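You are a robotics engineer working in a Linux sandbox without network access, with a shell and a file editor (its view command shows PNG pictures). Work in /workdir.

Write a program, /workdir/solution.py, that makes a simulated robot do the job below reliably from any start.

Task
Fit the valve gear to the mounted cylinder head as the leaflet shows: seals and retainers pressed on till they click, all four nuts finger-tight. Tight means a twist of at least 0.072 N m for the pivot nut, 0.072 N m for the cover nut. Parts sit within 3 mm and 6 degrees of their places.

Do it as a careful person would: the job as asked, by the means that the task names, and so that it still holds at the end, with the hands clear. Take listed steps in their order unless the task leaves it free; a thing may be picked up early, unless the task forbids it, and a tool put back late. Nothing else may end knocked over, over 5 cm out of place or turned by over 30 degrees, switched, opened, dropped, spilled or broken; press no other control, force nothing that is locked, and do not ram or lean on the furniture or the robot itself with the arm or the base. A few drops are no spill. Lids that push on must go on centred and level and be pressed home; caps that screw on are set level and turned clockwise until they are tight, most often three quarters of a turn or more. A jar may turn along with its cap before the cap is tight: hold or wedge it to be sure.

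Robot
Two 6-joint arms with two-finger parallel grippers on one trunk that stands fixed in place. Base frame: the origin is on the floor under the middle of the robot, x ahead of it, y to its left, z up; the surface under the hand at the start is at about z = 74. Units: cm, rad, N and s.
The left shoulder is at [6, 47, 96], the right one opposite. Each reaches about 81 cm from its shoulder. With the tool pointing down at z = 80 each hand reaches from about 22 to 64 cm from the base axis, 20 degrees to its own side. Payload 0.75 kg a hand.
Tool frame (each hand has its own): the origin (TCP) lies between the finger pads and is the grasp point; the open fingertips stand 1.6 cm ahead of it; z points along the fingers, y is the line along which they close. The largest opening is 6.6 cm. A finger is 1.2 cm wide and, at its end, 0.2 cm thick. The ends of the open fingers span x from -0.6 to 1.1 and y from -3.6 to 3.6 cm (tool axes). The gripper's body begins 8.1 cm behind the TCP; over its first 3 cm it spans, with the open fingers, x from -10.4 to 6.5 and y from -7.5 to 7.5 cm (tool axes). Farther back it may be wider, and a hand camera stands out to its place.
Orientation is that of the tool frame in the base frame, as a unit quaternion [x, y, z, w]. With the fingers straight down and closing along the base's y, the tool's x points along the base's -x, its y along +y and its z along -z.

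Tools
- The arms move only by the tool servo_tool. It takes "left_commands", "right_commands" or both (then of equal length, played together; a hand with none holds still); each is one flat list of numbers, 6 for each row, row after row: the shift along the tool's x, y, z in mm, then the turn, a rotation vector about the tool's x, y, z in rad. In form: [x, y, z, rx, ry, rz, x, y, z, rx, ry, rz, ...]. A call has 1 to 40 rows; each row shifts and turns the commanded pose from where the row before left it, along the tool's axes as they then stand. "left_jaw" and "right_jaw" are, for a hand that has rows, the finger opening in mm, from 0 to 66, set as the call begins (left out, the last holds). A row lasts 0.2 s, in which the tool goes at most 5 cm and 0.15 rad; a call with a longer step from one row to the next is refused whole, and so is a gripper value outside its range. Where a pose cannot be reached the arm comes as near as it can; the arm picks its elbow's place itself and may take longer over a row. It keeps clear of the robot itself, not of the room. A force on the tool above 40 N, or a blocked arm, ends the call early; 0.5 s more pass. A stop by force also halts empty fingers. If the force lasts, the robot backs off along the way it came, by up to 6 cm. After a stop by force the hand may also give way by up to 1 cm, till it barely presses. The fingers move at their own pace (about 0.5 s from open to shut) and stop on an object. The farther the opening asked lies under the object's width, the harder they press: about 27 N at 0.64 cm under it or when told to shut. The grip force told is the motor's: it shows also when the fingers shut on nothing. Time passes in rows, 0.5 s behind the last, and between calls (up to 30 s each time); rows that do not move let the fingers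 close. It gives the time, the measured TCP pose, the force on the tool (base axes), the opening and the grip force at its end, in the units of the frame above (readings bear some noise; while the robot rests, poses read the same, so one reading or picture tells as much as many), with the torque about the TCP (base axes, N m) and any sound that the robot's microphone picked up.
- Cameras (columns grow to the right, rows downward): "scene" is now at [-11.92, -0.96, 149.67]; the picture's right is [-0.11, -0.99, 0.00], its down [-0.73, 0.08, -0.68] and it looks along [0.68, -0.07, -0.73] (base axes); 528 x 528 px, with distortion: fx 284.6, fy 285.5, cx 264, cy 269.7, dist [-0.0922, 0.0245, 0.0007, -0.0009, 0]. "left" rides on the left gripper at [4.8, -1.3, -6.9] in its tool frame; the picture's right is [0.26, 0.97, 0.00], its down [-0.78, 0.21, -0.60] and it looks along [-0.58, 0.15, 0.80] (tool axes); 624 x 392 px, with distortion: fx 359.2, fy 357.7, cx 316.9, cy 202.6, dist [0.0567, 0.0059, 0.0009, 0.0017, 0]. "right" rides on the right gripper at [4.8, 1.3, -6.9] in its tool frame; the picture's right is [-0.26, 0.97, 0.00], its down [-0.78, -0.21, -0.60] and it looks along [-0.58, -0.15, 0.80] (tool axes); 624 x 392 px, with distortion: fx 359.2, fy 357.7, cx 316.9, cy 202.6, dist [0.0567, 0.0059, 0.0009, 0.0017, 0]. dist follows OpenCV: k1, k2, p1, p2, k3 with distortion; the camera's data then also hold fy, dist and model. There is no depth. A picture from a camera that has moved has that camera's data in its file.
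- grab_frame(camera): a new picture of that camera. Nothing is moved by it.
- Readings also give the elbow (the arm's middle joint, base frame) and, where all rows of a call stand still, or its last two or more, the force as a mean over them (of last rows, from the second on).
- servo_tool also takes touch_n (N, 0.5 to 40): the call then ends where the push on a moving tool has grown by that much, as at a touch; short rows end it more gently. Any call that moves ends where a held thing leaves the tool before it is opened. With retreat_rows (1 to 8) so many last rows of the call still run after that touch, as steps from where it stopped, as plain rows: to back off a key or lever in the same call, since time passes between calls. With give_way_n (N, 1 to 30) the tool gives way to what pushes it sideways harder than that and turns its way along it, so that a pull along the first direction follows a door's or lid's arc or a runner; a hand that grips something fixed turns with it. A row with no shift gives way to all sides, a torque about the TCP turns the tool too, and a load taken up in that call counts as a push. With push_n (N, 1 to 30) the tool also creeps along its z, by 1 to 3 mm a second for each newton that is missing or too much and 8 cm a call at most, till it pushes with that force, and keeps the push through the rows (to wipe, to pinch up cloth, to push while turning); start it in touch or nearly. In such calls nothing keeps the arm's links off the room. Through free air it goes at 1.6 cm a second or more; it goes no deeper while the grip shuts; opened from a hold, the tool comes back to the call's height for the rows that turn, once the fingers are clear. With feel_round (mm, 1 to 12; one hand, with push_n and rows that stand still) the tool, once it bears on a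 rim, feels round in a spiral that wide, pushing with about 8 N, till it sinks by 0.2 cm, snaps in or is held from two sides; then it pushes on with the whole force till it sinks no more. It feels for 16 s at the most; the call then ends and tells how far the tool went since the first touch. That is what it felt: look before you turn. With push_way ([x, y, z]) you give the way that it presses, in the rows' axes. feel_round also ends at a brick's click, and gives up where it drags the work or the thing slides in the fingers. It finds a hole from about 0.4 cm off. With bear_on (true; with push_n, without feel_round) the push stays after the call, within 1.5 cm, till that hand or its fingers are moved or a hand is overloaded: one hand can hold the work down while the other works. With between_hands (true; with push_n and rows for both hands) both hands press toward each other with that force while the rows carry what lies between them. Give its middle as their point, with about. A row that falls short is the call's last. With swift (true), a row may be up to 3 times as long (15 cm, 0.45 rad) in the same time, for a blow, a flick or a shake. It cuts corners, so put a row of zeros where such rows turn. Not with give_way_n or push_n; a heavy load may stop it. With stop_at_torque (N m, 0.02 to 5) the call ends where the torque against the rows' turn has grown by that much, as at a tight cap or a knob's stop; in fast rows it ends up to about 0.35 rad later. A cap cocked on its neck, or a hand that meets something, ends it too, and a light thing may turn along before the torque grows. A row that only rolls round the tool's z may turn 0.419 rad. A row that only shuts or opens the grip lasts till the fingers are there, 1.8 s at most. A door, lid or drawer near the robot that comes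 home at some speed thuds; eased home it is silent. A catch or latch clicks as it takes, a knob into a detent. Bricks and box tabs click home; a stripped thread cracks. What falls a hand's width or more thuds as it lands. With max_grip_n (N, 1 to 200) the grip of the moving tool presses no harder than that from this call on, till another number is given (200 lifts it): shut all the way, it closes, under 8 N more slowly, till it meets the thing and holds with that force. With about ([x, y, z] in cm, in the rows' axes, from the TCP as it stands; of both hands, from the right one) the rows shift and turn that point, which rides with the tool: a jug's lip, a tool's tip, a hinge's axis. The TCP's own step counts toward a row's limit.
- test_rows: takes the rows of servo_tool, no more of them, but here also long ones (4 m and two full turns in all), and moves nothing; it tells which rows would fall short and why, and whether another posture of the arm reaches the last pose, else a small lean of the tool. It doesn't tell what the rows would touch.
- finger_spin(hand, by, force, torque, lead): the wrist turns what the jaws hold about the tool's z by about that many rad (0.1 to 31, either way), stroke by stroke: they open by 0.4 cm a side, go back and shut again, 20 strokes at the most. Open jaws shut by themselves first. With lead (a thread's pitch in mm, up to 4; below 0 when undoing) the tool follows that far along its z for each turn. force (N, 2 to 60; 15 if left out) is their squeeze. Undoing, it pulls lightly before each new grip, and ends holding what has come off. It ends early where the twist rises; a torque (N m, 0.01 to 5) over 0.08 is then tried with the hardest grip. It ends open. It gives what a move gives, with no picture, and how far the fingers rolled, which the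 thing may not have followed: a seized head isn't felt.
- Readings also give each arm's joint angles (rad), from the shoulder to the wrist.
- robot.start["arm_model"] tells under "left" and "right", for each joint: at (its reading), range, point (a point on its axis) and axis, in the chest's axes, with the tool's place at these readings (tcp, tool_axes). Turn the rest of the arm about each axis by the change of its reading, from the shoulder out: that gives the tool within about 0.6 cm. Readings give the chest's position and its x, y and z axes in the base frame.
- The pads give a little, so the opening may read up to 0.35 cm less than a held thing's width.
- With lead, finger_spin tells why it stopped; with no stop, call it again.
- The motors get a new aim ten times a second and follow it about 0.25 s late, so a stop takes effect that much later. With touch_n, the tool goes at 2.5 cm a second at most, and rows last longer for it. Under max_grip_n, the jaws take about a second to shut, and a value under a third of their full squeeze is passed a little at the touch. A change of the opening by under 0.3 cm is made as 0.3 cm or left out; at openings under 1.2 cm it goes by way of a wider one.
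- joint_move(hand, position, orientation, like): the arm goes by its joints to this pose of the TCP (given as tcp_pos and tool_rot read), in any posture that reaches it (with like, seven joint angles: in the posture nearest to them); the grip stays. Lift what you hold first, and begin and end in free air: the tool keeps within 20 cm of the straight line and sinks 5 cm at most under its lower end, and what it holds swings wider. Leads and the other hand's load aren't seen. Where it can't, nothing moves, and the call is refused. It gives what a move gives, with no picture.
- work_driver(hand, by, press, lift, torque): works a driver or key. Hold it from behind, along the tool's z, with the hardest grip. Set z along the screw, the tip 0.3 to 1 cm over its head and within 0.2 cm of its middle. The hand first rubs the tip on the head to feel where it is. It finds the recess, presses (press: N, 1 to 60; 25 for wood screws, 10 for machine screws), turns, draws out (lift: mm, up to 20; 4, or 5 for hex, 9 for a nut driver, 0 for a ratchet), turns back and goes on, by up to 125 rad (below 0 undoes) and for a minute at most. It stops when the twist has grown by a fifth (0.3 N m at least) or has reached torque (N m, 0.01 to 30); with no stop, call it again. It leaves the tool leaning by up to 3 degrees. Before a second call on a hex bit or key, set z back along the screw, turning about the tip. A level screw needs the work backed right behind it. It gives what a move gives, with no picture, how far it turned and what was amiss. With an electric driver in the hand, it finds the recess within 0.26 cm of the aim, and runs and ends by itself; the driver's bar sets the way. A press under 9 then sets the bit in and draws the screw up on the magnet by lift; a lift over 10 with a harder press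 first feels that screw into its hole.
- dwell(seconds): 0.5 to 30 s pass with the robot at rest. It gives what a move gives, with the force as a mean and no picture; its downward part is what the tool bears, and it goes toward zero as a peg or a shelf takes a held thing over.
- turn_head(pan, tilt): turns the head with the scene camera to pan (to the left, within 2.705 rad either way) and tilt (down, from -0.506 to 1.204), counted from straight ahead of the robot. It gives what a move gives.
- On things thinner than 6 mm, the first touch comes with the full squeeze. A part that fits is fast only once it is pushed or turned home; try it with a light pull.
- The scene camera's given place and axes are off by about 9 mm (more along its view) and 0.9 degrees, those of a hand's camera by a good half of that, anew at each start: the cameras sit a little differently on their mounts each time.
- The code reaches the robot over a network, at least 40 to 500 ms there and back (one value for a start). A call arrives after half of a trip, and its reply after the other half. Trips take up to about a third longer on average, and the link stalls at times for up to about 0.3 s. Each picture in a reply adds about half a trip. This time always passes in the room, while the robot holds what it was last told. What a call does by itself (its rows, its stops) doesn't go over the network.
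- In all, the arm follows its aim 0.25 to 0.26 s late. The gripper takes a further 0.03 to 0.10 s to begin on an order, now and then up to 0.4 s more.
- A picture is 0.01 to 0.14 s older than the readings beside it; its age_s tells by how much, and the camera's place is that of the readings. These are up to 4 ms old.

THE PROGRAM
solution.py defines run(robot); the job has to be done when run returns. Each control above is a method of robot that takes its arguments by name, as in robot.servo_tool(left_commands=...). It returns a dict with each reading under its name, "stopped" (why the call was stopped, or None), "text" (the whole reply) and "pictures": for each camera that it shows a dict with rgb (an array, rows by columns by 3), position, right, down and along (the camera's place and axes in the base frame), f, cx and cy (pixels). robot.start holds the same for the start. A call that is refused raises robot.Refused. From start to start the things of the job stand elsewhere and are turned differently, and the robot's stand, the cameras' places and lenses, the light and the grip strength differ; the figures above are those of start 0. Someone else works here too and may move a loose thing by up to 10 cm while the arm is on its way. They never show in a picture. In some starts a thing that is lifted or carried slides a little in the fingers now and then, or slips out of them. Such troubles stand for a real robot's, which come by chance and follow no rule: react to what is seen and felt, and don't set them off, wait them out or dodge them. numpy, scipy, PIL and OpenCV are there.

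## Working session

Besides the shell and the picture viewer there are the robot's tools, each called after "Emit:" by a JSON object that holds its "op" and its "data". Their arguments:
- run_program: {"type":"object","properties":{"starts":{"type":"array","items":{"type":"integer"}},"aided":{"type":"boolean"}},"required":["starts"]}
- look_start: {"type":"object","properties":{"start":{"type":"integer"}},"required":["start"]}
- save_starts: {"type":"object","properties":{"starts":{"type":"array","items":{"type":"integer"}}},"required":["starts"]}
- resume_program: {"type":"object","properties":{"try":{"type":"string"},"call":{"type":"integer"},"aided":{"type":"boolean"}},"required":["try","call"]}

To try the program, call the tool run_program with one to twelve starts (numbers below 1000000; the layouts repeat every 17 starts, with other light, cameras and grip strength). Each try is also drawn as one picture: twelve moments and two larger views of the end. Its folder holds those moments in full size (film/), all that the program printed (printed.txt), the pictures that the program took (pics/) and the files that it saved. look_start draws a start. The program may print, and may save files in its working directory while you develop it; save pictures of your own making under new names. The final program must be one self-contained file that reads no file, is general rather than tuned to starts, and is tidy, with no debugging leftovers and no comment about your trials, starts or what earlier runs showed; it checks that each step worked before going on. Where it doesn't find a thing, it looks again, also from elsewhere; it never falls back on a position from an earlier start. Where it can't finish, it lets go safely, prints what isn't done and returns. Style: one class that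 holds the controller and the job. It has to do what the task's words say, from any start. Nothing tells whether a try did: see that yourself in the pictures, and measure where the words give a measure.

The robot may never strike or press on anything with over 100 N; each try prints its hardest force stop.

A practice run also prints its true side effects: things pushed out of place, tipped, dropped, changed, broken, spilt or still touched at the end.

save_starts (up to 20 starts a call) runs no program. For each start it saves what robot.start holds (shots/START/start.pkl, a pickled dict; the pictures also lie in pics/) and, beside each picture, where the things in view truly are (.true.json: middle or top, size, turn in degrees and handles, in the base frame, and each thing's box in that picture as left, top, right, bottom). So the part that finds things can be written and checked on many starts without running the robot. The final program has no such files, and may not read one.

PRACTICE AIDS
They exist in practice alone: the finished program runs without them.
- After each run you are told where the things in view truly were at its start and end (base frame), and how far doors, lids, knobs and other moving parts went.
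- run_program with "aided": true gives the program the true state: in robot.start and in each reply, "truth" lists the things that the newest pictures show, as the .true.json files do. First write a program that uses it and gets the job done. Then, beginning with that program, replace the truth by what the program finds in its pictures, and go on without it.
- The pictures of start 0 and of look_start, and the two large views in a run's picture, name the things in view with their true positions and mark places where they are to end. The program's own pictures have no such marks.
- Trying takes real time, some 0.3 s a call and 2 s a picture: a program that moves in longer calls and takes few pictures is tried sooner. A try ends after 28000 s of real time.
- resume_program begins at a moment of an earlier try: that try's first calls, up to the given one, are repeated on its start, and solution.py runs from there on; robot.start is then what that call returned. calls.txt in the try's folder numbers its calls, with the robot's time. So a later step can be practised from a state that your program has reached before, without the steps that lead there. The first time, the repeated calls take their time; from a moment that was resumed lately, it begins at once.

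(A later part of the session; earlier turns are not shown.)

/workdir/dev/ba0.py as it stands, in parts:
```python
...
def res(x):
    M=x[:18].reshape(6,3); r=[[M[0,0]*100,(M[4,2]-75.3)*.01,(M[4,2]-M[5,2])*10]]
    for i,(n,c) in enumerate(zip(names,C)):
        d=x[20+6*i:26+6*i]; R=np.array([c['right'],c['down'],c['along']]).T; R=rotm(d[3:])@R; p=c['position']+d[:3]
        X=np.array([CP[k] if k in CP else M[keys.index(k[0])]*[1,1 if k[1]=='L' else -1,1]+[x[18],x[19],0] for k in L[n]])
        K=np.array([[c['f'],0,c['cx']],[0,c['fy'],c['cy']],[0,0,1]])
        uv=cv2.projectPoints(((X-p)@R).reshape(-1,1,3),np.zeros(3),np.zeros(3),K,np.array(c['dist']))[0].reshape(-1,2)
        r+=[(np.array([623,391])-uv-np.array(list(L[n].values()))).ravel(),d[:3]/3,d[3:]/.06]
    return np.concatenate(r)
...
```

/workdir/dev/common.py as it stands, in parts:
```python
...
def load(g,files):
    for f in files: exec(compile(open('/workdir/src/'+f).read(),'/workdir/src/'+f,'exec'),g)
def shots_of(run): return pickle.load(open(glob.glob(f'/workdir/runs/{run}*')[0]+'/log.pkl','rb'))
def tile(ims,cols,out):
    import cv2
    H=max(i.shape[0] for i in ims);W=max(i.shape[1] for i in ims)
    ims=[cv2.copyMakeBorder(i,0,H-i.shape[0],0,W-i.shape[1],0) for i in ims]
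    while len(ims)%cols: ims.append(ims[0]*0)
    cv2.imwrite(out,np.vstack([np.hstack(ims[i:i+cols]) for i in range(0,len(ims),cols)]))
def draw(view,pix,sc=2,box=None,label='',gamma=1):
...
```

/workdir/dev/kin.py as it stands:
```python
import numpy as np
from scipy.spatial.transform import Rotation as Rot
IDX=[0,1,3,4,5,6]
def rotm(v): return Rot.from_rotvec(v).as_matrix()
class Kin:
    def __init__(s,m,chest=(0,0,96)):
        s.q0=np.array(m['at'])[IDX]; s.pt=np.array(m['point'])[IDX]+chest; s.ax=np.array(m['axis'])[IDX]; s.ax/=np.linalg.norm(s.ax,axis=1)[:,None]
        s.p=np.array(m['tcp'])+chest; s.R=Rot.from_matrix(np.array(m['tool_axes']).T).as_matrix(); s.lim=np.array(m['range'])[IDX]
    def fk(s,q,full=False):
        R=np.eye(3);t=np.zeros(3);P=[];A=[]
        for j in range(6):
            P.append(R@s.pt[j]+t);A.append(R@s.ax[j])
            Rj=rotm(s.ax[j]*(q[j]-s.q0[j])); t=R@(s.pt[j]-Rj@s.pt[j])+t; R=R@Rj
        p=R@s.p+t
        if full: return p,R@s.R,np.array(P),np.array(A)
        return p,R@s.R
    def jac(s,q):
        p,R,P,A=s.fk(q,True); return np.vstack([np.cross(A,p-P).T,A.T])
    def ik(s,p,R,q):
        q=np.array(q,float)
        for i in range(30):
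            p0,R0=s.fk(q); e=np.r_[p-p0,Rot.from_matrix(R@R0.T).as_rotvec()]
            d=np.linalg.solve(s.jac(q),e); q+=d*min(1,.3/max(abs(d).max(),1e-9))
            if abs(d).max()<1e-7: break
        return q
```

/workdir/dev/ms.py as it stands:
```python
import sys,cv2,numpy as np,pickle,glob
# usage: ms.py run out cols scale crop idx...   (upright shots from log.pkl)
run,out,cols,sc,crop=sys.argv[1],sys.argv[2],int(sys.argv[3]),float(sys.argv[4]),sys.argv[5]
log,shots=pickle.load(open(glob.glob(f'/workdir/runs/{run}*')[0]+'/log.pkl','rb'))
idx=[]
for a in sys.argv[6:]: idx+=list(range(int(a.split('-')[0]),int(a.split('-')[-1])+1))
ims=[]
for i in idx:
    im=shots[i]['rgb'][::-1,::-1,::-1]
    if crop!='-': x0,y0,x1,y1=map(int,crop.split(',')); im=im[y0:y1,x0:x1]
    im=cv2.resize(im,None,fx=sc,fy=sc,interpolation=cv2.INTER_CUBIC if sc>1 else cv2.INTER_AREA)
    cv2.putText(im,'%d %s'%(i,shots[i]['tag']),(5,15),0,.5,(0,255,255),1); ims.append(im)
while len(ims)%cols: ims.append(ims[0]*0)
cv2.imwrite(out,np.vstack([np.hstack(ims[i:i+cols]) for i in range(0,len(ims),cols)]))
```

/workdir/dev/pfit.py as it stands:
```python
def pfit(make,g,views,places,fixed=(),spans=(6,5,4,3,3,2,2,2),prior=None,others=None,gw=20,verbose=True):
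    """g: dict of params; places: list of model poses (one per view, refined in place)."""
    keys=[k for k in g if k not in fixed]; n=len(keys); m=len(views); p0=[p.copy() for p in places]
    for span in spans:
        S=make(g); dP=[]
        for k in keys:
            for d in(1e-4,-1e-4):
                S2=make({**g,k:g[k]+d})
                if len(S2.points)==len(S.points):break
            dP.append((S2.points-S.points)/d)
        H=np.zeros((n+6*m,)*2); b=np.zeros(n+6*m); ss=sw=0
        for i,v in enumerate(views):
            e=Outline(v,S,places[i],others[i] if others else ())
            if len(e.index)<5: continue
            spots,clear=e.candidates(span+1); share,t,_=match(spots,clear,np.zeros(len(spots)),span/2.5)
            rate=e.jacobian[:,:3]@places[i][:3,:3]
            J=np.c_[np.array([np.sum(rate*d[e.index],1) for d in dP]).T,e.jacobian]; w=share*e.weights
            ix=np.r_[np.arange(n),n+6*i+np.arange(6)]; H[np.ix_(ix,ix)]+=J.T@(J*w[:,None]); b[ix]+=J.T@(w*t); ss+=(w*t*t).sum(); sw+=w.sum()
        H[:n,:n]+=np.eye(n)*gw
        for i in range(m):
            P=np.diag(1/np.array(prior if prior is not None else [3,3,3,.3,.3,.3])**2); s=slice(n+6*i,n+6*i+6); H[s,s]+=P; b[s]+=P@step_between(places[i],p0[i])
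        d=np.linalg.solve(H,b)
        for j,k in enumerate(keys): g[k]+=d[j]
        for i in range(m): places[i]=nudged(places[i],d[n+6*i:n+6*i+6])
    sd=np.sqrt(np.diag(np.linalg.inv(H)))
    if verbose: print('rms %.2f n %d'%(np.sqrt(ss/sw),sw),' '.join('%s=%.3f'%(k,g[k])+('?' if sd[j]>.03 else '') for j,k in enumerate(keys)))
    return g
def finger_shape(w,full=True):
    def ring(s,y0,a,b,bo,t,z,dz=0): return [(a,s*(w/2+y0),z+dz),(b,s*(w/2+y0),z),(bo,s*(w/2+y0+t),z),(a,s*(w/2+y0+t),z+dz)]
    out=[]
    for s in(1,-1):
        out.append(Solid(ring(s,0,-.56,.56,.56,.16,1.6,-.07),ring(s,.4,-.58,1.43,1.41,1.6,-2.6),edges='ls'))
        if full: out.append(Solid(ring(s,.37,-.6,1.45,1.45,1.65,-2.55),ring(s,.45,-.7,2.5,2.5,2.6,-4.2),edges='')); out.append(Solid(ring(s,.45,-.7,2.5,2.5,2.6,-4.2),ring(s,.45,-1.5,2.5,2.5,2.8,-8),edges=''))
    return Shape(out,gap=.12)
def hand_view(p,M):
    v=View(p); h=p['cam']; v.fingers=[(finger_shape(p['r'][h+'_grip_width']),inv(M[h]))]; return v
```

View /workdir/dev/a.png

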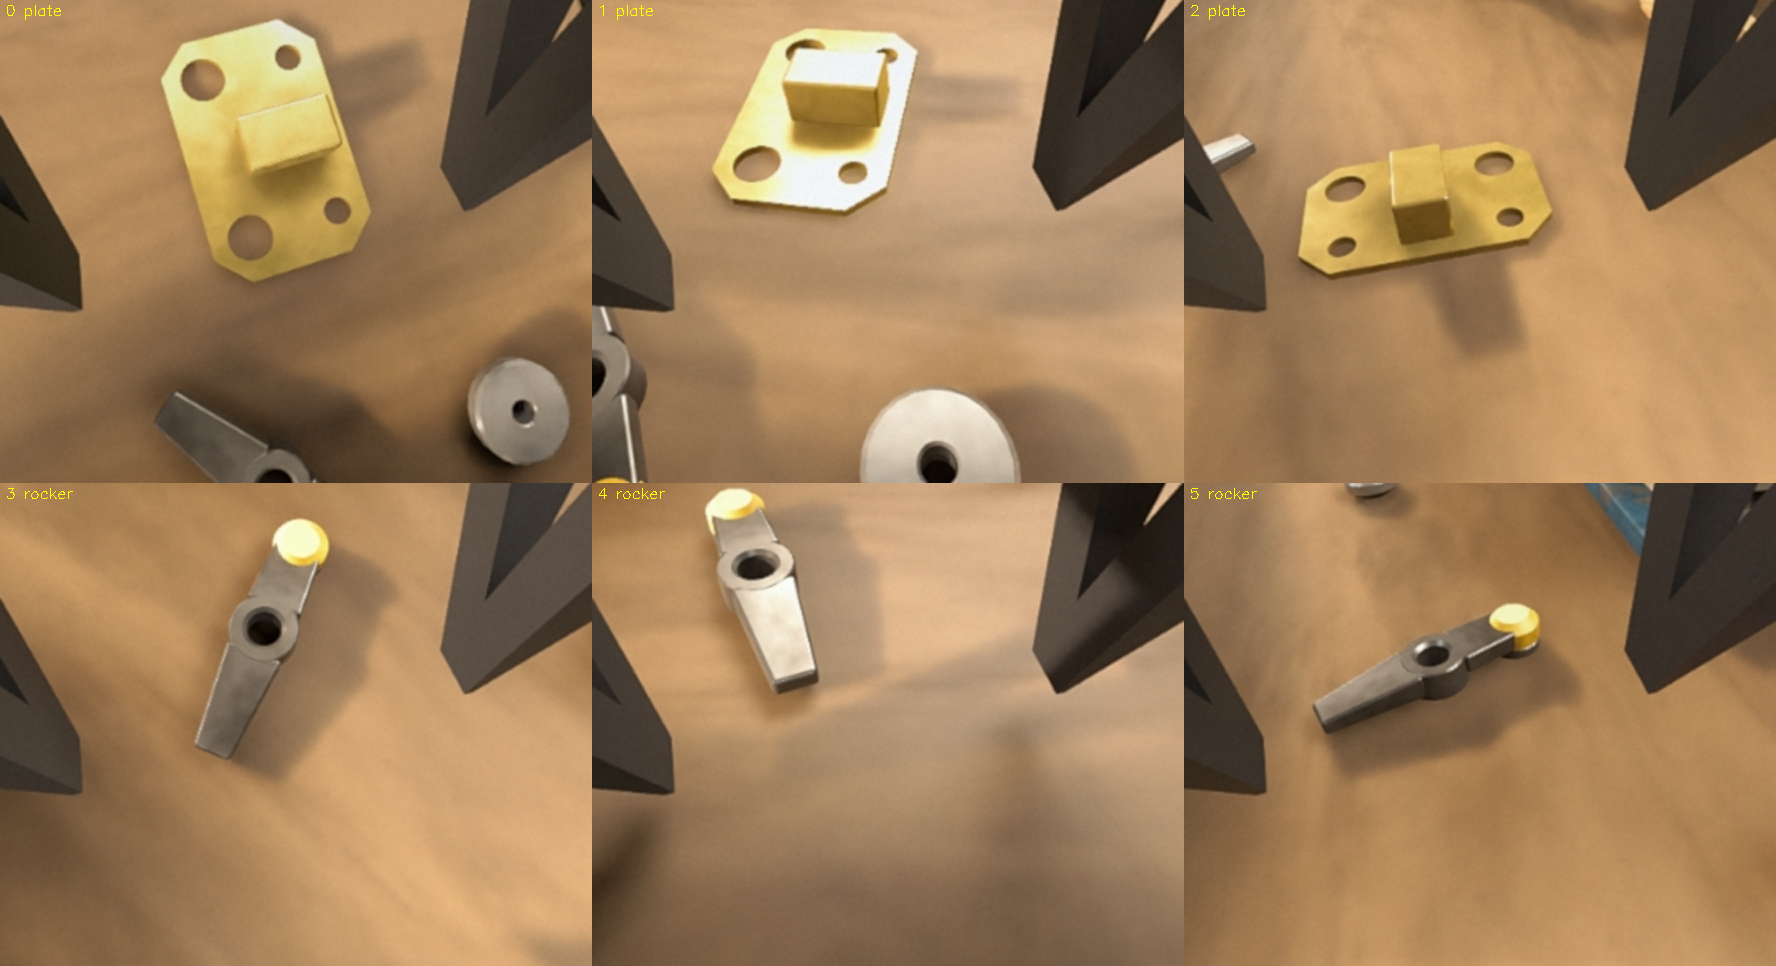

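View /workdir/dev/b.png

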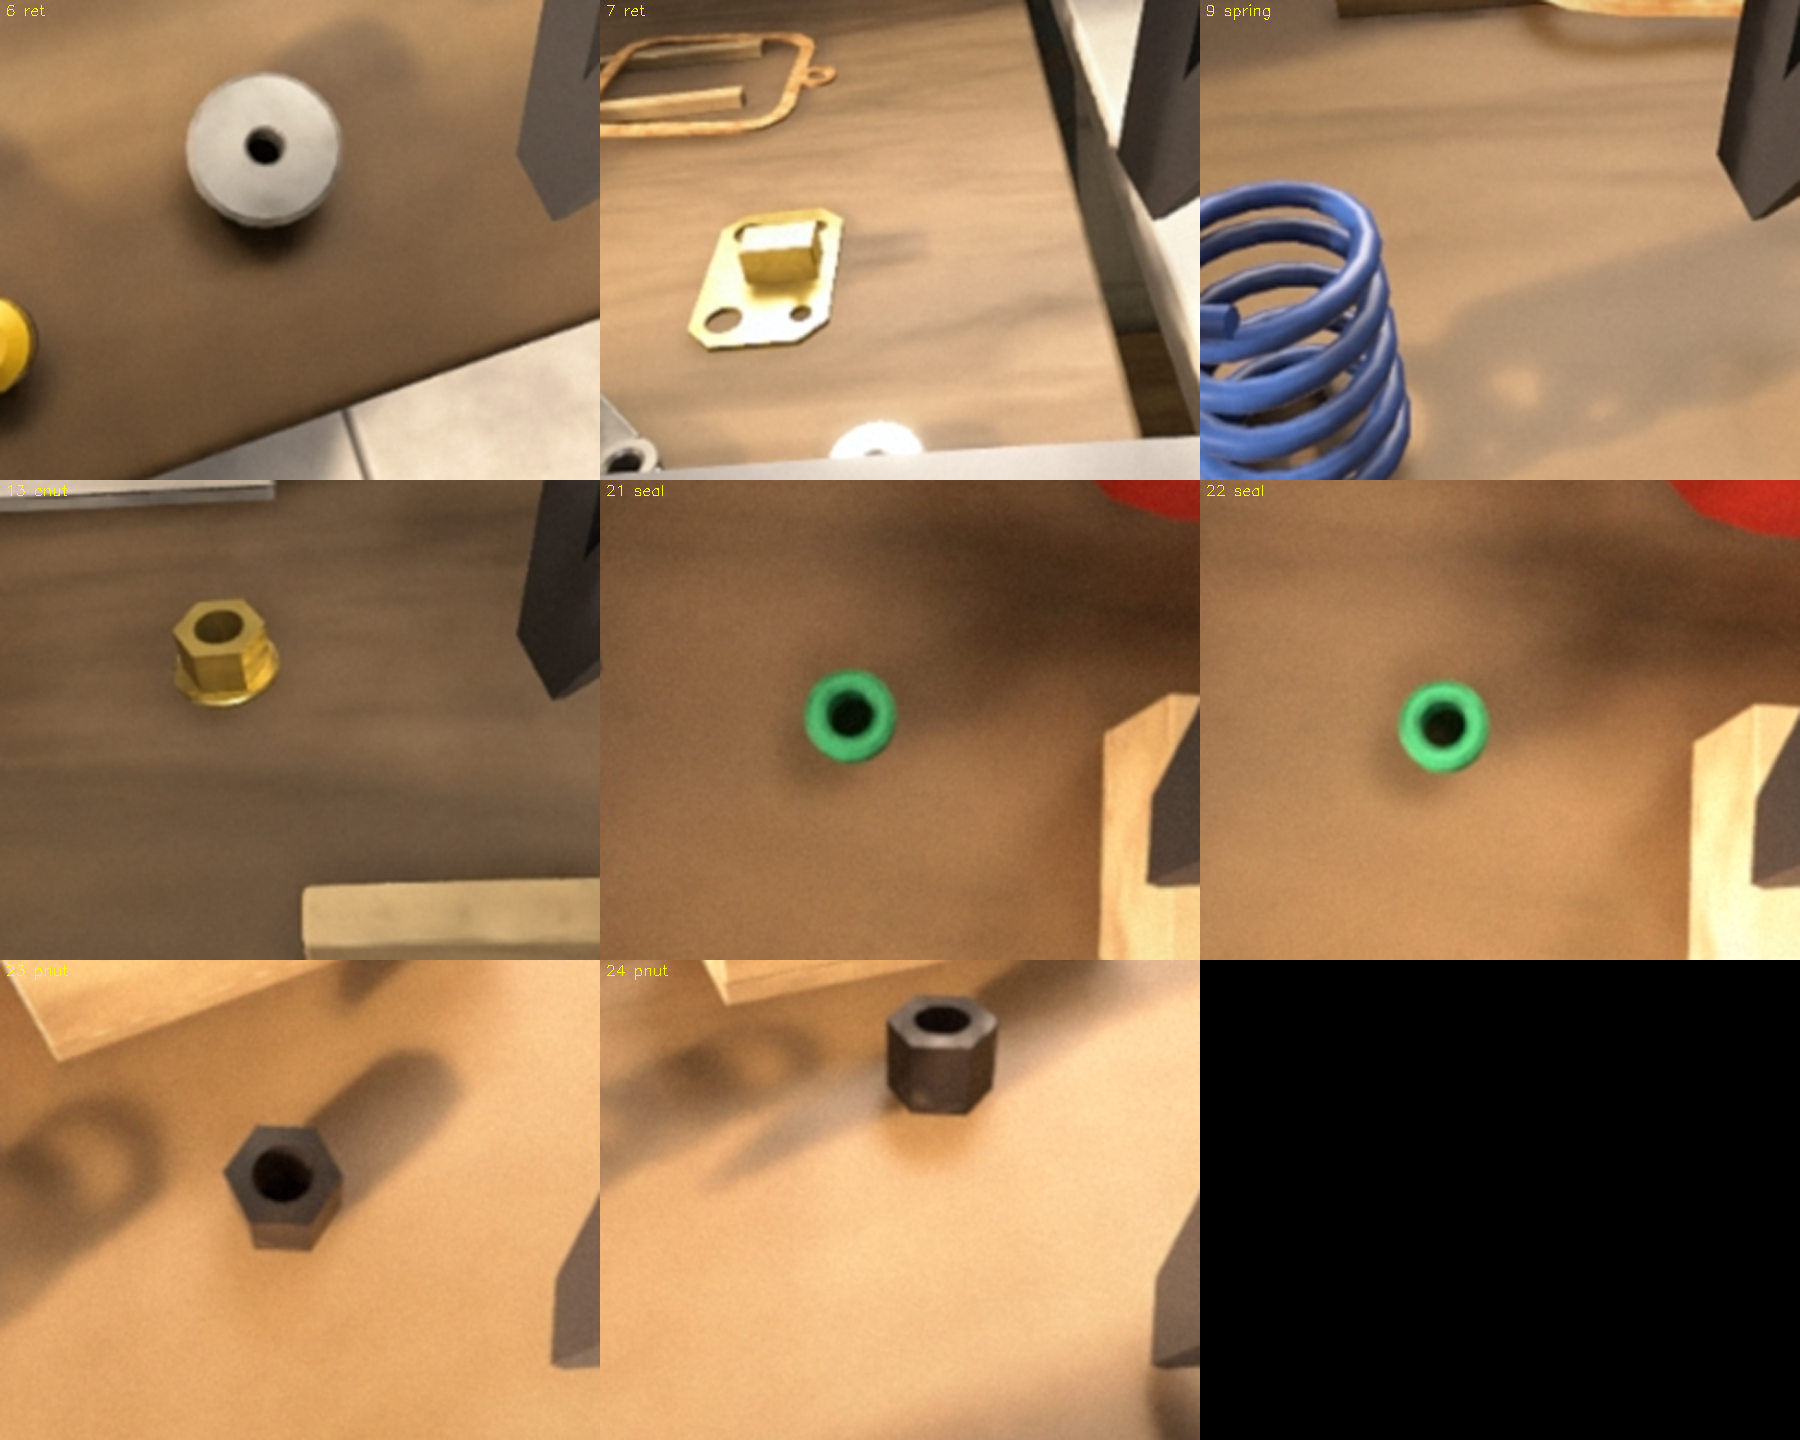

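```bash
cd /workdir && python dev/ms.py 005 dev/a.png 3 1.0 - 10-12 25-30
```

```text
(no output)
```

View /workdir/dev/a.png

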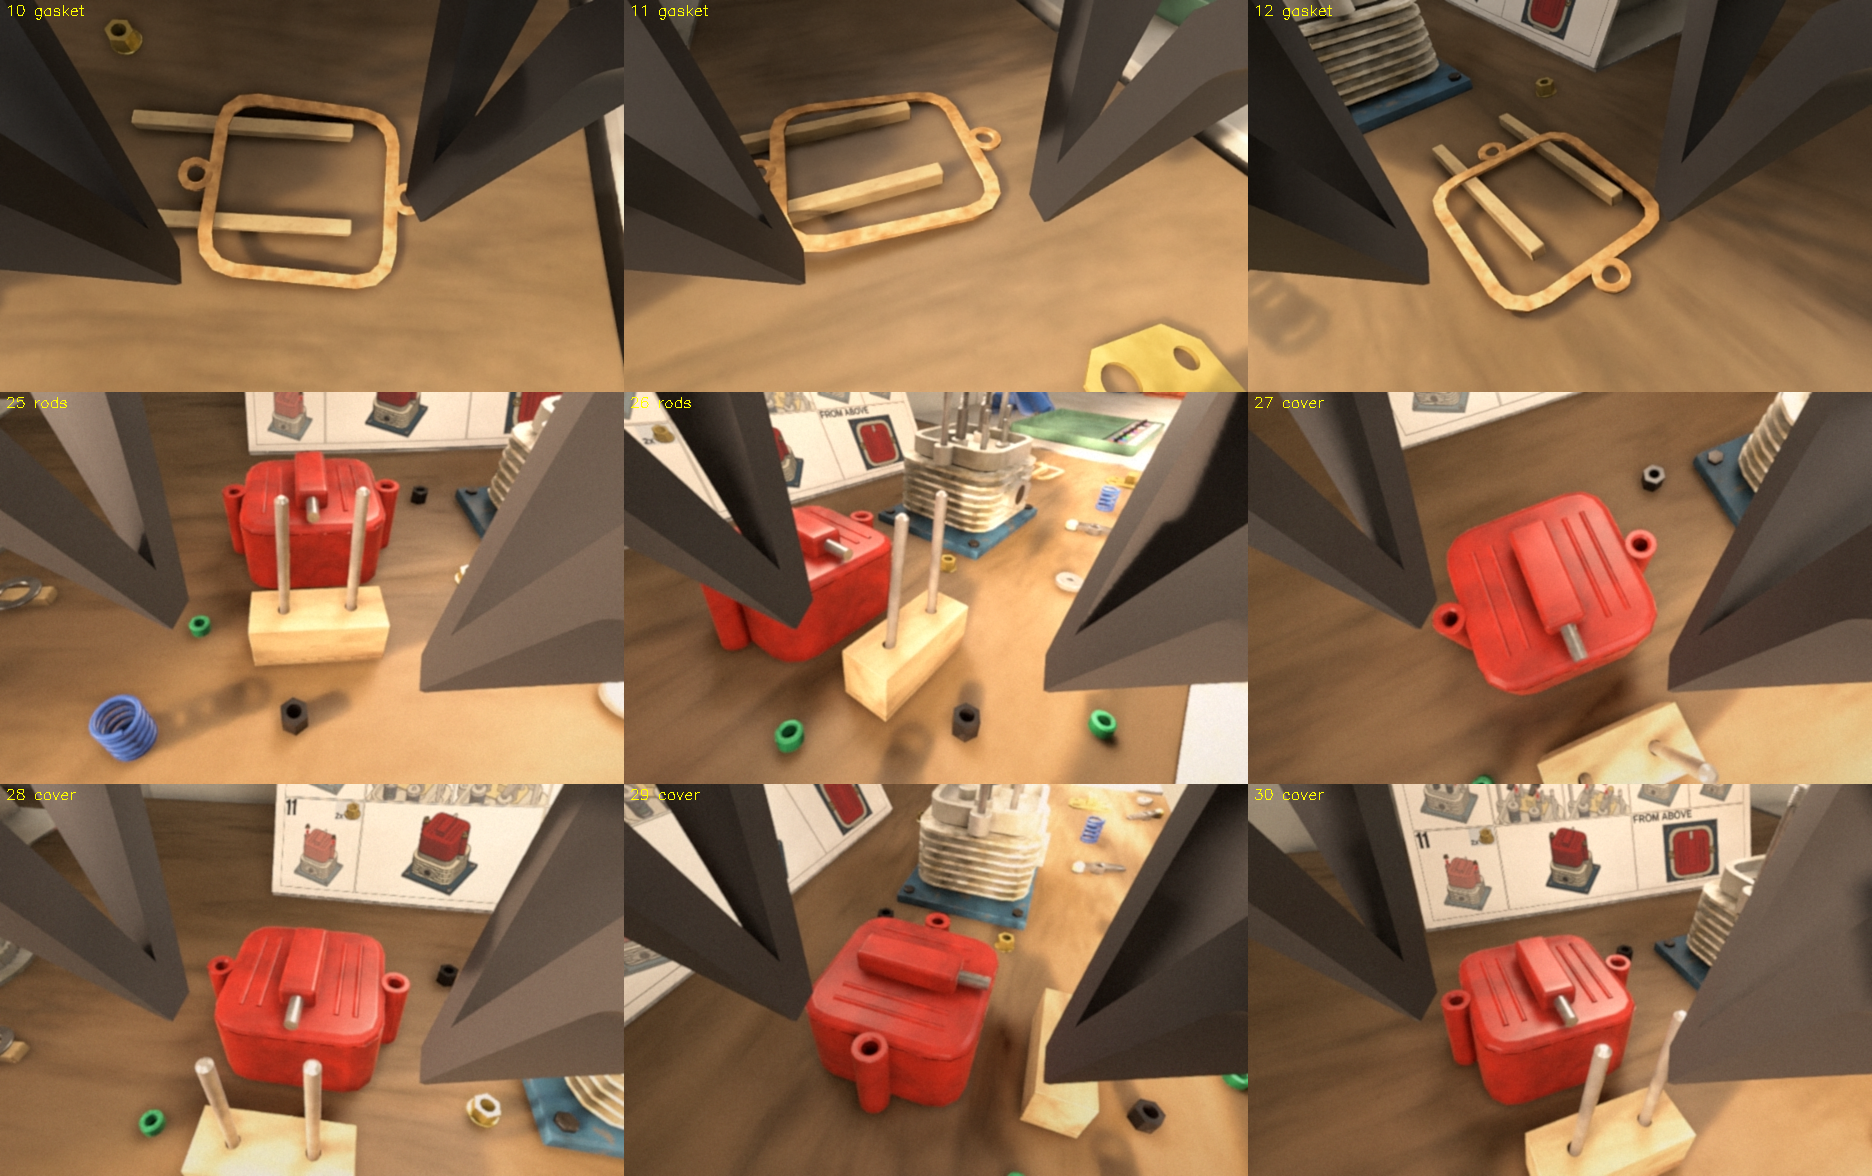

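```bash
cd /workdir && mkdir -p dev/old && cp src/*.py dev/old/ && cat > src/a_geom.py <<'EOF'
import itertools
import math
from types import SimpleNamespace as Record

import cv2
import numpy as np
from scipy.spatial.transform import Rotation

TABLE = 74.0
UP = np.array([0.0, 0.0, 1.0])
DEG = math.pi / 180


# ------------------------------------------------------------------------------- poses

def turn(vector):
    return cv2.Rodrigues(np.asarray(vector, float))[0]


def turn_vector(matrix):
    return Rotation.from_matrix(matrix[:3, :3]).as_rotvec()


def pose(place=(0, 0, 0), yaw=0.0, axes=None):
    out = np.eye(4)
    out[:3, :3] = turn([0, 0, yaw]) if axes is None else axes
    out[:3, 3] = place
    return out


def inv(a):
    return pose(-a[:3, :3].T @ a[:3, 3], axes=a[:3, :3].T)


def apply(a, points):
    return np.asarray(points, float) @ a[:3, :3].T + a[:3, 3]


def shifted(a, shift):
    return pose(a[:3, 3] + shift, axes=a[:3, :3])


def nudged(a, step):
    """The pose shifted by step[:3] and turned about its own origin by step[3:]."""
    return pose(a[:3, 3] + step[:3], axes=turn(step[3:]) @ a[:3, :3])


def step_between(a, b):
    return np.r_[b[:3, 3] - a[:3, 3], turn_vector(b[:3, :3] @ a[:3, :3].T)]


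def blend(a, b, share):
    return nudged(a, step_between(a, b) * share)


def yaw_of(a):
    return math.atan2(a[1, 0] - a[0, 1], a[0, 0] + a[1, 1])


def lean_of(a):
    return math.acos(min(1.0, max(-1.0, a[2, 2])))


def wrap(angle, period=2 * math.pi):
    return (angle + period / 2) % period - period / 2


def unit(v):
    return v / np.maximum(np.linalg.norm(v, axis=-1, keepdims=True), 1e-12)


def norm(v):
    return float(np.linalg.norm(v))


def level(yaw):
    return np.array([math.cos(yaw), math.sin(yaw), 0.0])


def bearing(v):
    return math.atan2(v[1], v[0])


# ------------------------------------------------------------------------------ shapes

def solid(low, high, holes=(), edges="lhs"):
    """The convex hull of two rings of corners, less its holes; low, high and side edges may be looked for."""
    low, high = np.array(low, float), np.array(high, float)
    corners = np.vstack([low, high])
    centre, after_low, after_high = corners.mean(0), np.roll(low, -1, 0), np.roll(high, -1, 0)
    normals = np.vstack([np.cross(after_high - low, high - after_low),
                         np.cross(low, after_low).sum(0), np.cross(high, after_high).sum(0)])
    spots = np.vstack([(low + after_high) / 2, low[0], high[0]])
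    normals = unit(normals) * np.sign(np.sum(normals * (spots - centre), 1))[:, None]
    return Record(low=low, high=high, holes=list(holes), edges=edges, centre=centre, normals=normals,
                  radius=np.linalg.norm(corners - centre, axis=1).max(), offsets=np.sum(normals * spots, 1))


def edge_samples(body, gap, edges=None):
    """Rows of (point, step along the edge, the normals of the two faces that meet there)."""
    k, n, low, high, rows = len(body.low), body.normals, body.low, body.high, []
    for i in range(k):
        j = (i + 1) % k
        for key, a, b, other in (("l", low[i], low[j], n[k]), ("h", high[i], high[j], n[k + 1]),
                                 ("s", low[i], high[i], n[i - 1])):
            if key in (edges or body.edges):
                count = int(norm(b - a) / gap + 0.613) or 1
                rows += [np.r_[a + (b - a) * (m + 0.5) / count, (b - a) / count, n[i], other] for m in range(count)]
    return rows + [row for hole in body.holes for row in edge_samples(hole, gap)]


def span(body, eye, rays, grow):
    """Where the rays enter and leave a solid's hull, as shares of their length."""
    room, rate = body.offsets + grow - body.normals @ eye, rays @ body.normals.T
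    rate[np.abs(rate) < 1e-9] = 1e-9
    at = room / rate
    return np.where(rate < 0, at, -np.inf).max(1), np.where(rate > 0, at, np.inf).min(1)


def prism(outline, z0, z1, holes=(), edges="lhs", top=None):
    def ring(points, z):
        return np.c_[np.array(points, float), np.full(len(points), z)]
    cuts = [prism(hole, z0, z1, edges="lh") if isinstance(hole, np.ndarray) else hole for hole in holes]
    return solid(ring(outline, z0), ring(outline if top is None else top, z1), cuts, edges)


def circle(radius, x=0.0, y=0.0, sides=20):
    angles = np.arange(sides) * 2 * math.pi / sides
    return np.c_[x + radius * np.cos(angles), y + radius * np.sin(angles)]


def post(radius, z0, z1, x=0.0, y=0.0, top=None, bore=0.0, edges="lhs"):
    holes = [circle(bore, x, y)] if bore else []
    return prism(circle(radius, x, y), z0, z1, holes, edges, None if top is None else circle(top, x, y))


def rounded(x0, x1, half, radius=0.0, steps=1):
    """The outline of a rectangle from x0 to x1 with its corners cut in so many steps."""
    points = []
    for quarter, (x, y) in enumerate(((x1 - radius, half - radius), (x0 + radius, half - radius),
                                      (x0 + radius, radius - half), (x1 - radius, radius - half))):
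        angles = (quarter + np.linspace(0, 1, steps + 1 if radius else 1)) * math.pi / 2
        points += [(x + radius * math.cos(a), y + radius * math.sin(a)) for a in angles]
    return np.array(points)


def shape(solids, gap=0.15):
    """Solids in a frame of their own, with sample points along their edges."""
    rows = np.array([row for body in solids for row in edge_samples(body, gap)]).reshape(-1, 12)
    corners = np.vstack([np.vstack([body.low, body.high]) for body in solids])
    centre = (corners.min(0) + corners.max(0)) / 2
    return Record(solids=solids, points=rows[:, :3], steps=rows[:, 3:6], first=rows[:, 6:9], second=rows[:, 9:],
                  crease=np.sum(rows[:, 6:9] * rows[:, 9:], 1) < 0.75, corners=corners, centre=centre,
                  radius=np.linalg.norm(corners - centre, axis=1).max())


def hides(form, eye, points, grow=-0.012):
    """Which of the points a shape hides from the eye."""
    rays = points - eye
    hidden, ways = np.zeros(len(points), bool), unit(rays)
    for body in form.solids:
        to = body.centre - eye
        near = np.flatnonzero(~hidden & (to @ to - (ways @ to) ** 2 < (body.radius + abs(grow)) ** 2))
        if len(near):
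            enter, leave = span(body, eye, rays[near], grow)
            enter, leave = np.maximum(enter, 0), np.minimum(leave, 1)
            hit = enter < leave
            for hole in body.holes:
                first, last = span(hole, eye, rays[near], -grow)
                hit &= (first > enter + 1e-6) | (last < leave - 1e-6)
            hidden[near] = hit
    return hidden


def gap_to(form, points, limit=3.0):
    """Roughly how far the nearest of the points lies outside a shape (below zero inside), up to a limit."""
    for body in form.solids:
        near = points[np.sum((points - body.centre) ** 2, 1) < (body.radius + max(limit, 0)) ** 2]
        if len(near):
            out = (near @ body.normals.T - body.offsets).max(1)
            for hole in body.holes:
                out = np.maximum(out, -(near @ hole.normals[:-2].T - hole.offsets[:-2]).max(1))
            limit = min(limit, out.min())
    return limit
EOF
cat > src/b_view.py <<'EOF'


# ---------------------------------------------------------------------------- pictures

def view_of(picture, upright=True):
    """A picture without distortion (a hand's is also turned upright) and its camera's pose."""
    rgb = np.asarray(picture["rgb"])
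    height, width = rgb.shape[:2]
    f, centre = float(picture["f"]), np.array([picture["cx"], picture["cy"]], float)
    lens = np.array([[f, 0, centre[0]], [0, picture.get("fy", f), centre[1]], [0, 0, 1]])
    plain = np.array([[f, 0, centre[0]], [0, f, centre[1]], [0, 0, 1]])
    maps = cv2.initUndistortRectifyMap(lens, np.array(picture.get("dist", np.zeros(5)), float), None, plain,
                                       (width, height), cv2.CV_32FC1)
    axes = Rotation.from_matrix(np.array([picture["right"], picture["down"], picture["along"]]).T).as_matrix()
    if upright:
        maps = [np.ascontiguousarray(m[::-1, ::-1]) for m in maps]
        centre, axes = np.array([width - 1, height - 1]) - centre, axes * [-1, -1, 1]
    rgb = cv2.remap(rgb.astype(np.float32), *maps, cv2.INTER_CUBIC, borderMode=cv2.BORDER_REPLICATE).clip(0, 255)
    valid = (maps[0] > 2) & (maps[0] < width - 3) & (maps[1] > 2) & (maps[1] < height - 3)
    place = pose(picture["position"], axes=axes)
    return Record(f=f, centre=centre, size=np.array([width, height]), rgb=rgb, valid=valid, read=place, pose=place,
                  smooth=cv2.GaussianBlur(rgb, (0, 0), 0.6), held=[], slopes=None)


def project(view, points):
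    local = apply(inv(view.pose), points)
    return local[..., :2] / np.maximum(local[..., 2:], 0.3) * view.f + view.centre


def rays_of(view, pixels):
    flat = (np.asarray(pixels, float) - view.centre) / view.f
    return np.concatenate([flat, np.ones_like(flat[..., :1])], -1) @ view.pose[:3, :3].T


def on_plane(view, pixels, z):
    rays = rays_of(view, pixels)
    return view.pose[:3, 3] + rays * ((z - view.pose[2, 3]) / np.minimum(rays[..., 2:], -1e-3))


def colours(view, pixels):
    pixels = np.asarray(pixels, np.float32)
    grid = pixels.reshape(-1, pixels.shape[-2], 2)
    out = cv2.remap(view.smooth, grid[..., 0], grid[..., 1], cv2.INTER_CUBIC, borderMode=cv2.BORDER_REPLICATE)
    return out.reshape(*pixels.shape[:-1], 3)


def sees(view, points, others=(), margin=0.06):
    """Which points lie in the picture, clear of the hand and of the other (shape, pose) pairs."""
    spots = np.round(project(view, points)).astype(int)
    seen = np.all((spots >= 0) & (spots < view.size), -1) & ((points - view.pose[:3, 3]) @ view.pose[:3, 2] > 1)
    seen[seen] = view.valid[spots[seen, 1], spots[seen, 0]]
    blockers = [(form, view.pose @ place, margin) for form, place in view.held]
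    for form, place, grow in blockers + [(form, place, -0.012) for form, place in others]:
        back, index = inv(place), np.flatnonzero(seen)
        seen[index] = ~hides(form, apply(back, view.pose[:3, 3]), apply(back, points[index]), grow)
    return seen


def outline(view, form, place, others=(), margin=0.06):
    """The edges of a shape that a view shows, and how they move in it with the shape's pose."""
    to_eye = apply(inv(place), view.pose[:3, 3]) - form.points
    rim = np.sum(to_eye * form.first, 1) * np.sum(to_eye * form.second, 1) < 0
    index = np.flatnonzero(rim | form.crease)
    index = index[sees(view, apply(place, form.points[index]), [(form, place), *others], margin)]
    points, steps = apply(place, form.points[index]), form.steps[index] @ place[:3, :3].T
    along = project(view, points + steps / 2) - project(view, points - steps / 2)
    weights = np.minimum(np.linalg.norm(along, axis=1) / 4, 1) * np.where(rim[index], 1.0, 0.6)
    normals = unit(along)[:, ::-1] * [1, -1]
    local = apply(inv(view.pose), points)
    rate = np.c_[normals, -np.sum(normals * local[:, :2], 1) / local[:, 2]] * view.f / local[:, 2:]
    rate = rate @ view.pose[:3, :3].T
    return Record(index=index, pixels=project(view, points), along=unit(along), normals=normals, weights=weights,
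                  jacobian=np.c_[rate, np.cross(points - place[:3, 3], rate)])


def edges_near(view, edge, reach, keep=5):
    """For each sample of an outline, where the picture has edges along its normal, and how clear they are."""
    offsets = np.arange(-reach - 1, reach + 1.01, 0.5)
    lines = edge.pixels[:, None] + edge.normals[:, None] * offsets[:, None]
    profile = np.mean([colours(view, lines + edge.along[:, None] * side) for side in (-1.3, 0, 1.3)], 0)
    slope = np.linalg.norm(profile[:, 2:] - profile[:, :-2], axis=2)
    left, mid, right = slope[:, :-2], slope[:, 1:-1], slope[:, 2:]
    clear = mid / (1.6 + 0.03 * profile[:, 2:-2].mean(2))
    clear = np.where((mid > left) & (mid >= right), clear ** 2 / (1 + clear ** 2), 0)
    spots = offsets[2:-2] + 0.25 * ((left - right) / np.minimum(left - 2 * mid + right, -1e-6)).clip(-1, 1)
    best = np.argsort(-mid * (clear > 0), 1)[:, :keep]
    strength = np.take_along_axis(mid, best, 1)
    return (np.take_along_axis(spots, best, 1),
            np.take_along_axis(clear, best, 1) * (strength / np.maximum(strength[:, :1], 1e-6)) ** 0.25)


def match(spots, clear, moved, width):
    """Each sample's share of belief in the edges near it, their mean offset, and its best agreement."""
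    belief = clear * np.exp(-0.5 * ((spots - moved[..., None]) / width) ** 2)
    total = belief.sum(-1)
    return total / (total + 0.25), np.sum(belief * spots, -1) / (total + 1e-12), belief.max(-1)


def fit(view, form, prior, spread, others=(), reach=8.0, start=None, tries=24, margin=0.06):
    """A shape's pose as a picture shows it, kept near a prior pose by the given spreads."""
    spread = np.asarray(spread, float)
    cover = np.diag(spread ** 2) if spread.ndim == 1 else spread
    stiffness, place = np.linalg.inv(cover), prior if start is None else start
    for width_of_search in (reach, min(reach, 4.0), 2.5):
        edge = outline(view, form, place, others, margin)
        length = edge.weights.sum()
        if length < 3:
            return Record(pose=prior, score=0.0, length=0.0, info=np.zeros((6, 6)), cover=cover, surprise=0.0)
        spots, clear = edges_near(view, edge, width_of_search + 1)
        jacobian, home = edge.jacobian, step_between(place, prior)
        weights = edge.weights * min(0.6, 60 / length)
        motion = jacobian.T @ (jacobian * edge.weights[:, None]) / length
        root = np.linalg.cholesky(np.linalg.inv(stiffness + motion * 10 / width_of_search ** 2))
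        steps = np.vstack([np.zeros(6), np.random.default_rng(0).normal(size=(tries - 1, 6)) @ root.T])
        for width in np.repeat(np.geomspace(max(width_of_search / 3.5, 0.9), 0.7, 5), 2):
            share, target, _ = match(spots, clear, steps @ jacobian.T, width)
            weighted = jacobian * (share * weights / width ** 2)[..., None]
            info = weighted.transpose(0, 2, 1) @ jacobian
            pull = np.einsum("hni,hn->hi", weighted, target) + stiffness @ home
            steps = np.linalg.solve(info + stiffness, pull[..., None])[..., 0]
        agree = match(spots, clear, steps @ jacobian.T, 0.9)[2]
        best = np.argmax(agree @ weights - 0.25 * np.sum((steps - home) @ stiffness * (steps - home), 1))
        place, tries = nudged(place, steps[best]), 1
    away = step_between(prior, place)
    return Record(pose=place, score=float(agree[best] @ edge.weights / length), length=length, info=info[best],
                  cover=np.linalg.inv(info[best] + stiffness), surprise=math.sqrt(away @ stiffness @ away))


def slopes_of(view):
    """At half size, how clearly the picture has an edge at each pixel, for eight directions."""
    if view.slopes is None:
        across, down = (cv2.Sobel(view.smooth, cv2.CV_32F, *order, scale=1 / 8) for order in ((1, 0), (0, 1)))
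        floor, view.slopes = 2.5 + 0.04 * view.smooth.mean(2), []
        for angle in np.arange(8) * math.pi / 8:
            normal = np.sum((across * math.cos(angle) + down * math.sin(angle)) ** 2, 2)
            skew = np.sum((down * math.cos(angle) - across * math.sin(angle)) ** 2, 2)
            slope = cv2.dilate(normal / (normal + 6 * skew + floor ** 2), np.ones((3, 3)))
            slope = cv2.GaussianBlur(slope, (0, 0), 1.2)
            view.slopes.append(cv2.resize(slope - cv2.blur(slope, (21, 21)) * 0.7, None, fx=0.5, fy=0.5,
                                          interpolation=cv2.INTER_AREA))
    return view.slopes


def sweep(view, form, places, reach, others=(), keep=4):
    """The poses, each shifted across the view by up to reach pixels, at which the edges agree best."""
    half, found, out = int(reach / 2) + 1, [], []
    padded = [np.pad(slope, half + 1) for slope in slopes_of(view)]
    for place in places:
        edge = outline(view, form, place, others)
        total = np.zeros((2 * half + 1, 2 * half + 1), np.float32)
        bins = np.round(np.arctan2(edge.normals[:, 1], edge.normals[:, 0]) * 8 / math.pi).astype(int) % 8
        for (u, v), k, weight in zip(np.round((edge.pixels - 0.5) / 2).astype(int) + 1, bins, edge.weights):
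            total += padded[k][v:v + 2 * half + 1, u:u + 2 * half + 1] * weight
        total /= edge.weights.sum() + 5
        peaks = np.argwhere(total == cv2.dilate(total, np.ones((5, 5))))
        for v, u in peaks[np.argsort(-total[peaks[:, 0], peaks[:, 1]])[:2]]:
            found.append((total[v, u], place, 2.0 * np.array([u - half, v - half])))
    for _, place, shift in sorted(found, key=lambda item: -item[0])[:keep]:
        eye, middle = view.pose[:3, 3], apply(place, form.centre)
        swing = turn(np.cross(unit(middle - eye), unit(rays_of(view, project(view, middle) + shift))))
        out.append(pose(eye - swing @ eye, axes=swing) @ place)
    return out
EOF
sed -i 's/Outline(/outline(/g; s/e.candidates(span+1)/edges_near(v,e,span+1)/; s/Solid(/solid(/g; s/Shape(/shape(/g; s/View(p)/view_of(p)/; s/v.fingers=/v.held=/' dev/pfit.py
sed -i 's/def finger_shape/def finger_shape/' dev/pfit.py
cat > dev/partfit.py <<'EOF'
import sys; sys.path.insert(0,'/workdir/dev')
from common import *
load(globals(),['a_geom.py','b_view.py','../dev/pfit.py'])
from kin import *
log,shots=shots_of('005'); M=pickle.load(open('dev/mount0.pkl','rb')); st=pickle.load(open('shots/0/start.pkl','rb'))
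KK={h:Kin(st['arm_model'][h]) for h in M}
OFF={'left':np.radians([0.1,0,0.3,-0.2,2.7,-6.7]),'right':np.radians([-1,-0.6,1.1,3.3,1.7,0.2])}
def V(i):
    p=shots[i]; h=p['cam']; v=hand_view(p,M); q=np.array(p['r'][h+'_joint angles'])[IDX]; P,R=KK[h].fk(q+OFF[h]); v.pose=pose(P,axes=R)@M[h]; return v
def G(g): return Record(**g)
def plate(g):
    g=G(g); return shape([prism(rounded(g.x0,g.x1,g.hy,g.c),0,g.t,[circle(r,x,s*g.y) for s in(1,-1) for r,x in((g.R,0),(g.r,g.rx))]),prism(rounded(g.b0,g.b1,g.by),g.t,g.top)],.12)
def rocker(g):
    g=G(g)
    return shape([post(g.R,0,g.h,bore=g.r),
      solid([(-.5,g.w0,g.z0),(-.5,-g.w0,g.z0),(-.5,-g.w0,g.z1),(-.5,g.w0,g.z1)],[(g.x,g.w1,g.z2),(g.x,-g.w1,g.z2),(g.x,-g.w1,g.z3),(g.x,g.w1,g.z3)],edges='hs'),
      solid([(.5,g.v0,g.z0),(.5,-g.v0,g.z0),(.5,-g.v0,g.z1),(.5,g.v0,g.z1)],[(g.cx,g.v1,g.z4),(g.cx,-g.v1,g.z4),(g.cx,-g.v1,g.z5),(g.cx,g.v1,g.z5)],edges='s'),
      post(g.cr,0,g.cz,g.cx),post(g.cr,g.cz,g.ctz,g.cx,top=g.ct,edges='hs')],.1)
def gasket(g):
    g=G(g); return shape([prism(rounded(-g.x,g.x,g.y,g.R,3),0,.2,[rounded(-g.xi,g.xi,g.yi,g.Ri,3)])]+[post(g.er,0,.2,0,s*5.7,bore=g.hr) for s in(1,-1)],.2)
def cover(g):
    g=G(g); pipe=circle(g.pr,0,g.pz,12)
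    return shape([prism(rounded(-g.x,g.x,g.y,g.R,3),0,g.z0),prism(rounded(-g.x,g.x,g.y,g.R,3),g.z0,g.z1,edges='hs',top=rounded(-g.x+g.ch,g.x-g.ch,g.y-g.ch,g.R-g.ch,3)),
      prism(rounded(g.r0,g.r1,g.ry),g.z1,g.top),solid(np.c_[np.full(12,g.r1),pipe],np.c_[np.full(12,g.px),pipe],edges='hs')]+[post(g.er,0,g.ez,0,s*5.7,bore=g.hr) for s in(1,-1)],.2)
def retainer(g):
    g=G(g); return shape([post(g.R,g.z0,.9,bore=g.r),post(g.R2,0,g.z0)])
def seal(g):
    g=G(g); return shape([post(g.R,0,.9,bore=g.r)])
def pnut(g):
    g=G(g); return shape([prism(circle(g.R,sides=6),0,g.h,[circle(g.r)])],.1)
def cnut(g):
    g=G(g); return shape([prism(circle(g.R,sides=6),g.z,g.h,[circle(g.r)]),post(g.F,0,g.z)],.1)
def rods(g):
    g=G(g); return shape([prism(rounded(-g.x,g.x,g.y),0,g.z)]+[b for s in(1,-1) for b in(post(g.r,g.z,11.1,0,2*s,edges='s'),post(g.r,11.1,g.top,0,2*s,top=g.rt,edges='hs'))],.2)
J={'plate':(plate,dict(x0=-1,x1=3.3,hy=3.3,c=.6,t=.2,y=2.2,R=.58,r=.35,rx=2.4,b0=.6,b1=2.8,by=.6,top=1.6),[0,1,2],(32.9,-32.7),['y']),
 'rocker':(rocker,dict(R=.85,h=1,r=.5,w0=.62,z0=.3,z1=.97,x=-3.2,w1=.45,z2=.4,z3=.8,v0=.62,cx=2.4,v1=.5,z4=.4,z5=.9,cr=.65,cz=.75,ctz=1,ct=.45),[3,4,5],(32.1,-10.5),['R','cx']),
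 'gasket':(gasket,dict(x=5,y=5.1,R=2,xi=4.3,yi=4.4,Ri=1.3,er=.9,hr=.45),[10,11,12],(47.6,-27),[]),
 'cover':(cover,dict(x=5,y=5.1,R=2,z0=5.3,z1=5.7,ch=.4,r0=-2.8,r1=2.8,ry=.9,top=7,pr=.38,pz=6.3,px=4.4,er=.85,ez=5.6,hr=.45),[25,27,28,29,30],(45.6,18.8),[]),
 'retainer':(retainer,dict(R=1.2,z0=.5,r=.3,R2=.8),[0,1,6],(24.7,-36.7),['R']),
 'seal':(seal,dict(R=.65,r=.35),[21,22,25,26,28],(36.9,26.8),['R']),
 'pnut':(pnut,dict(R=.81,h=1.2,r=.42),[23,24,25,26],(30.3,20.6),['R']),
 'cnut':(cnut,dict(R=.75,z=.18,h=1,r=.42,F=.9),[10,13],(55.9,-16.1),['F']),
 'rods':(rods,dict(x=1.5,y=4,z=3,r=.3,top=11.3,rt=.15),[25,26],(35.5,19),[])}
ims=[]
for name in sys.argv[1:]:
    make,g,idx,xy,fixed=J[name]; S=make(g); Vs=[V(i) for i in idx]; P=[]
    yaws={'plate':12,'rocker':24,'gasket':2,'cover':2,'pnut':1,'cnut':1,'rods':2}.get(name,1)
    for v in Vs:
        starts=[pose([*xy,74+dz+(.4 if name=='gasket' else 0)],a) for dz in(-.8,0,.8) for a in (np.arange(yaws)*2*np.pi/yaws if 'nut' not in name else np.radians([0,15,30,45]))]
        f=max((fit(v,S,p,[1,1,1,.03 if name!='gasket' else .08,.03,.2],reach=8) for p in sweep(v,S,starts,60 if name not in('seal','pnut','cnut') else 36,keep=8)),key=lambda f:f.score*min(f.length,30))
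        P.append(f.pose); print(name,round(f.score,2),f.pose[:3,3],round(np.degrees(yaw_of(f.pose))))
    pfit(make,g,Vs,P,fixed=fixed,prior=[1,1,1,.02,.02,.2],spans=(7,6,5,4,3,3,2,2,2)); S=make(g)
    for v,p in zip(Vs,P):
        e=outline(v,S,p); c=e.pixels.mean(0); r=np.abs(e.pixels-c).max()+8; ims.append(draw(v,[e.pixels],380/(2*r),(c[0]-r,c[1]-r,c[0]+r,c[1]+r),name))
tile(ims,4,'dev/a.png')
EOF
python dev/partfit.py plate rocker gasket cover rods
```

```text
plate 0.68 [ 32.09 -31.44  74.19] -90
plate 0.67 [ 32.13 -31.34  73.93] -90
plate 0.71 [ 31.73 -31.16  74.18] -90
rms 0.23 n 747 x0=-1.057 x1=3.268 hy=3.308 c=0.802 t=0.002 R=0.586 r=0.352 rx=2.402 b0=0.440 b1=2.773 by=0.667 top=1.333
rocker 0.62 [ 31.29 -10.11  74.24] 22
rocker 0.63 [ 31.47 -10.38  73.82] 20
rocker 0.67 [ 31.17 -10.29  74.07] 20
rms 0.38 n 348 h=0.885 r=0.521 w0=0.672 z0=0.253? z1=0.857 x=-3.213 w1=0.401 z2=0.258? z3=0.735? v0=0.658 v1=0.596 z4=0.379? z5=0.782? cr=0.717 cz=0.745 ctz=1.007 ct=0.461
gasket 0.84 [ 46.71 -26.66  74.47] 177
gasket 0.57 [ 46.63 -26.8   74.43] -3
gasket 0.61 [ 46.6  -26.49  74.01] -2
rms 0.54 n 846 x=5.001 y=5.120 R=2.002 xi=4.315 yi=4.423 Ri=1.368 er=0.887 hr=0.457
cover 0.65 [44.87 19.03 73.77] -1
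cover 0.62 [44.73 18.82 73.62] -1
cover 0.61 [44.84 19.07 73.79] -1
cover 0.63 [44.49 18.64 73.74] 179
cover 0.62 [44.81 18.95 73.82] -2
rms 0.52 n 1151 x=5.015 y=5.090 R=2.028 z0=5.174 z1=5.586 ch=0.469 r0=-2.872 r1=2.870 ry=0.891 top=7.030 pr=0.398 pz=6.281? px=4.144 er=0.897 ez=5.498 hr=0.408
rods 0.66 [35.02 19.16 74.34] -1
rods 0.54 [34.07 19.49 74.8 ] -179
rms 0.58 n 325 x=1.534 y=3.959 z=3.029? r=0.295 top=11.233? rt=0.053?
```

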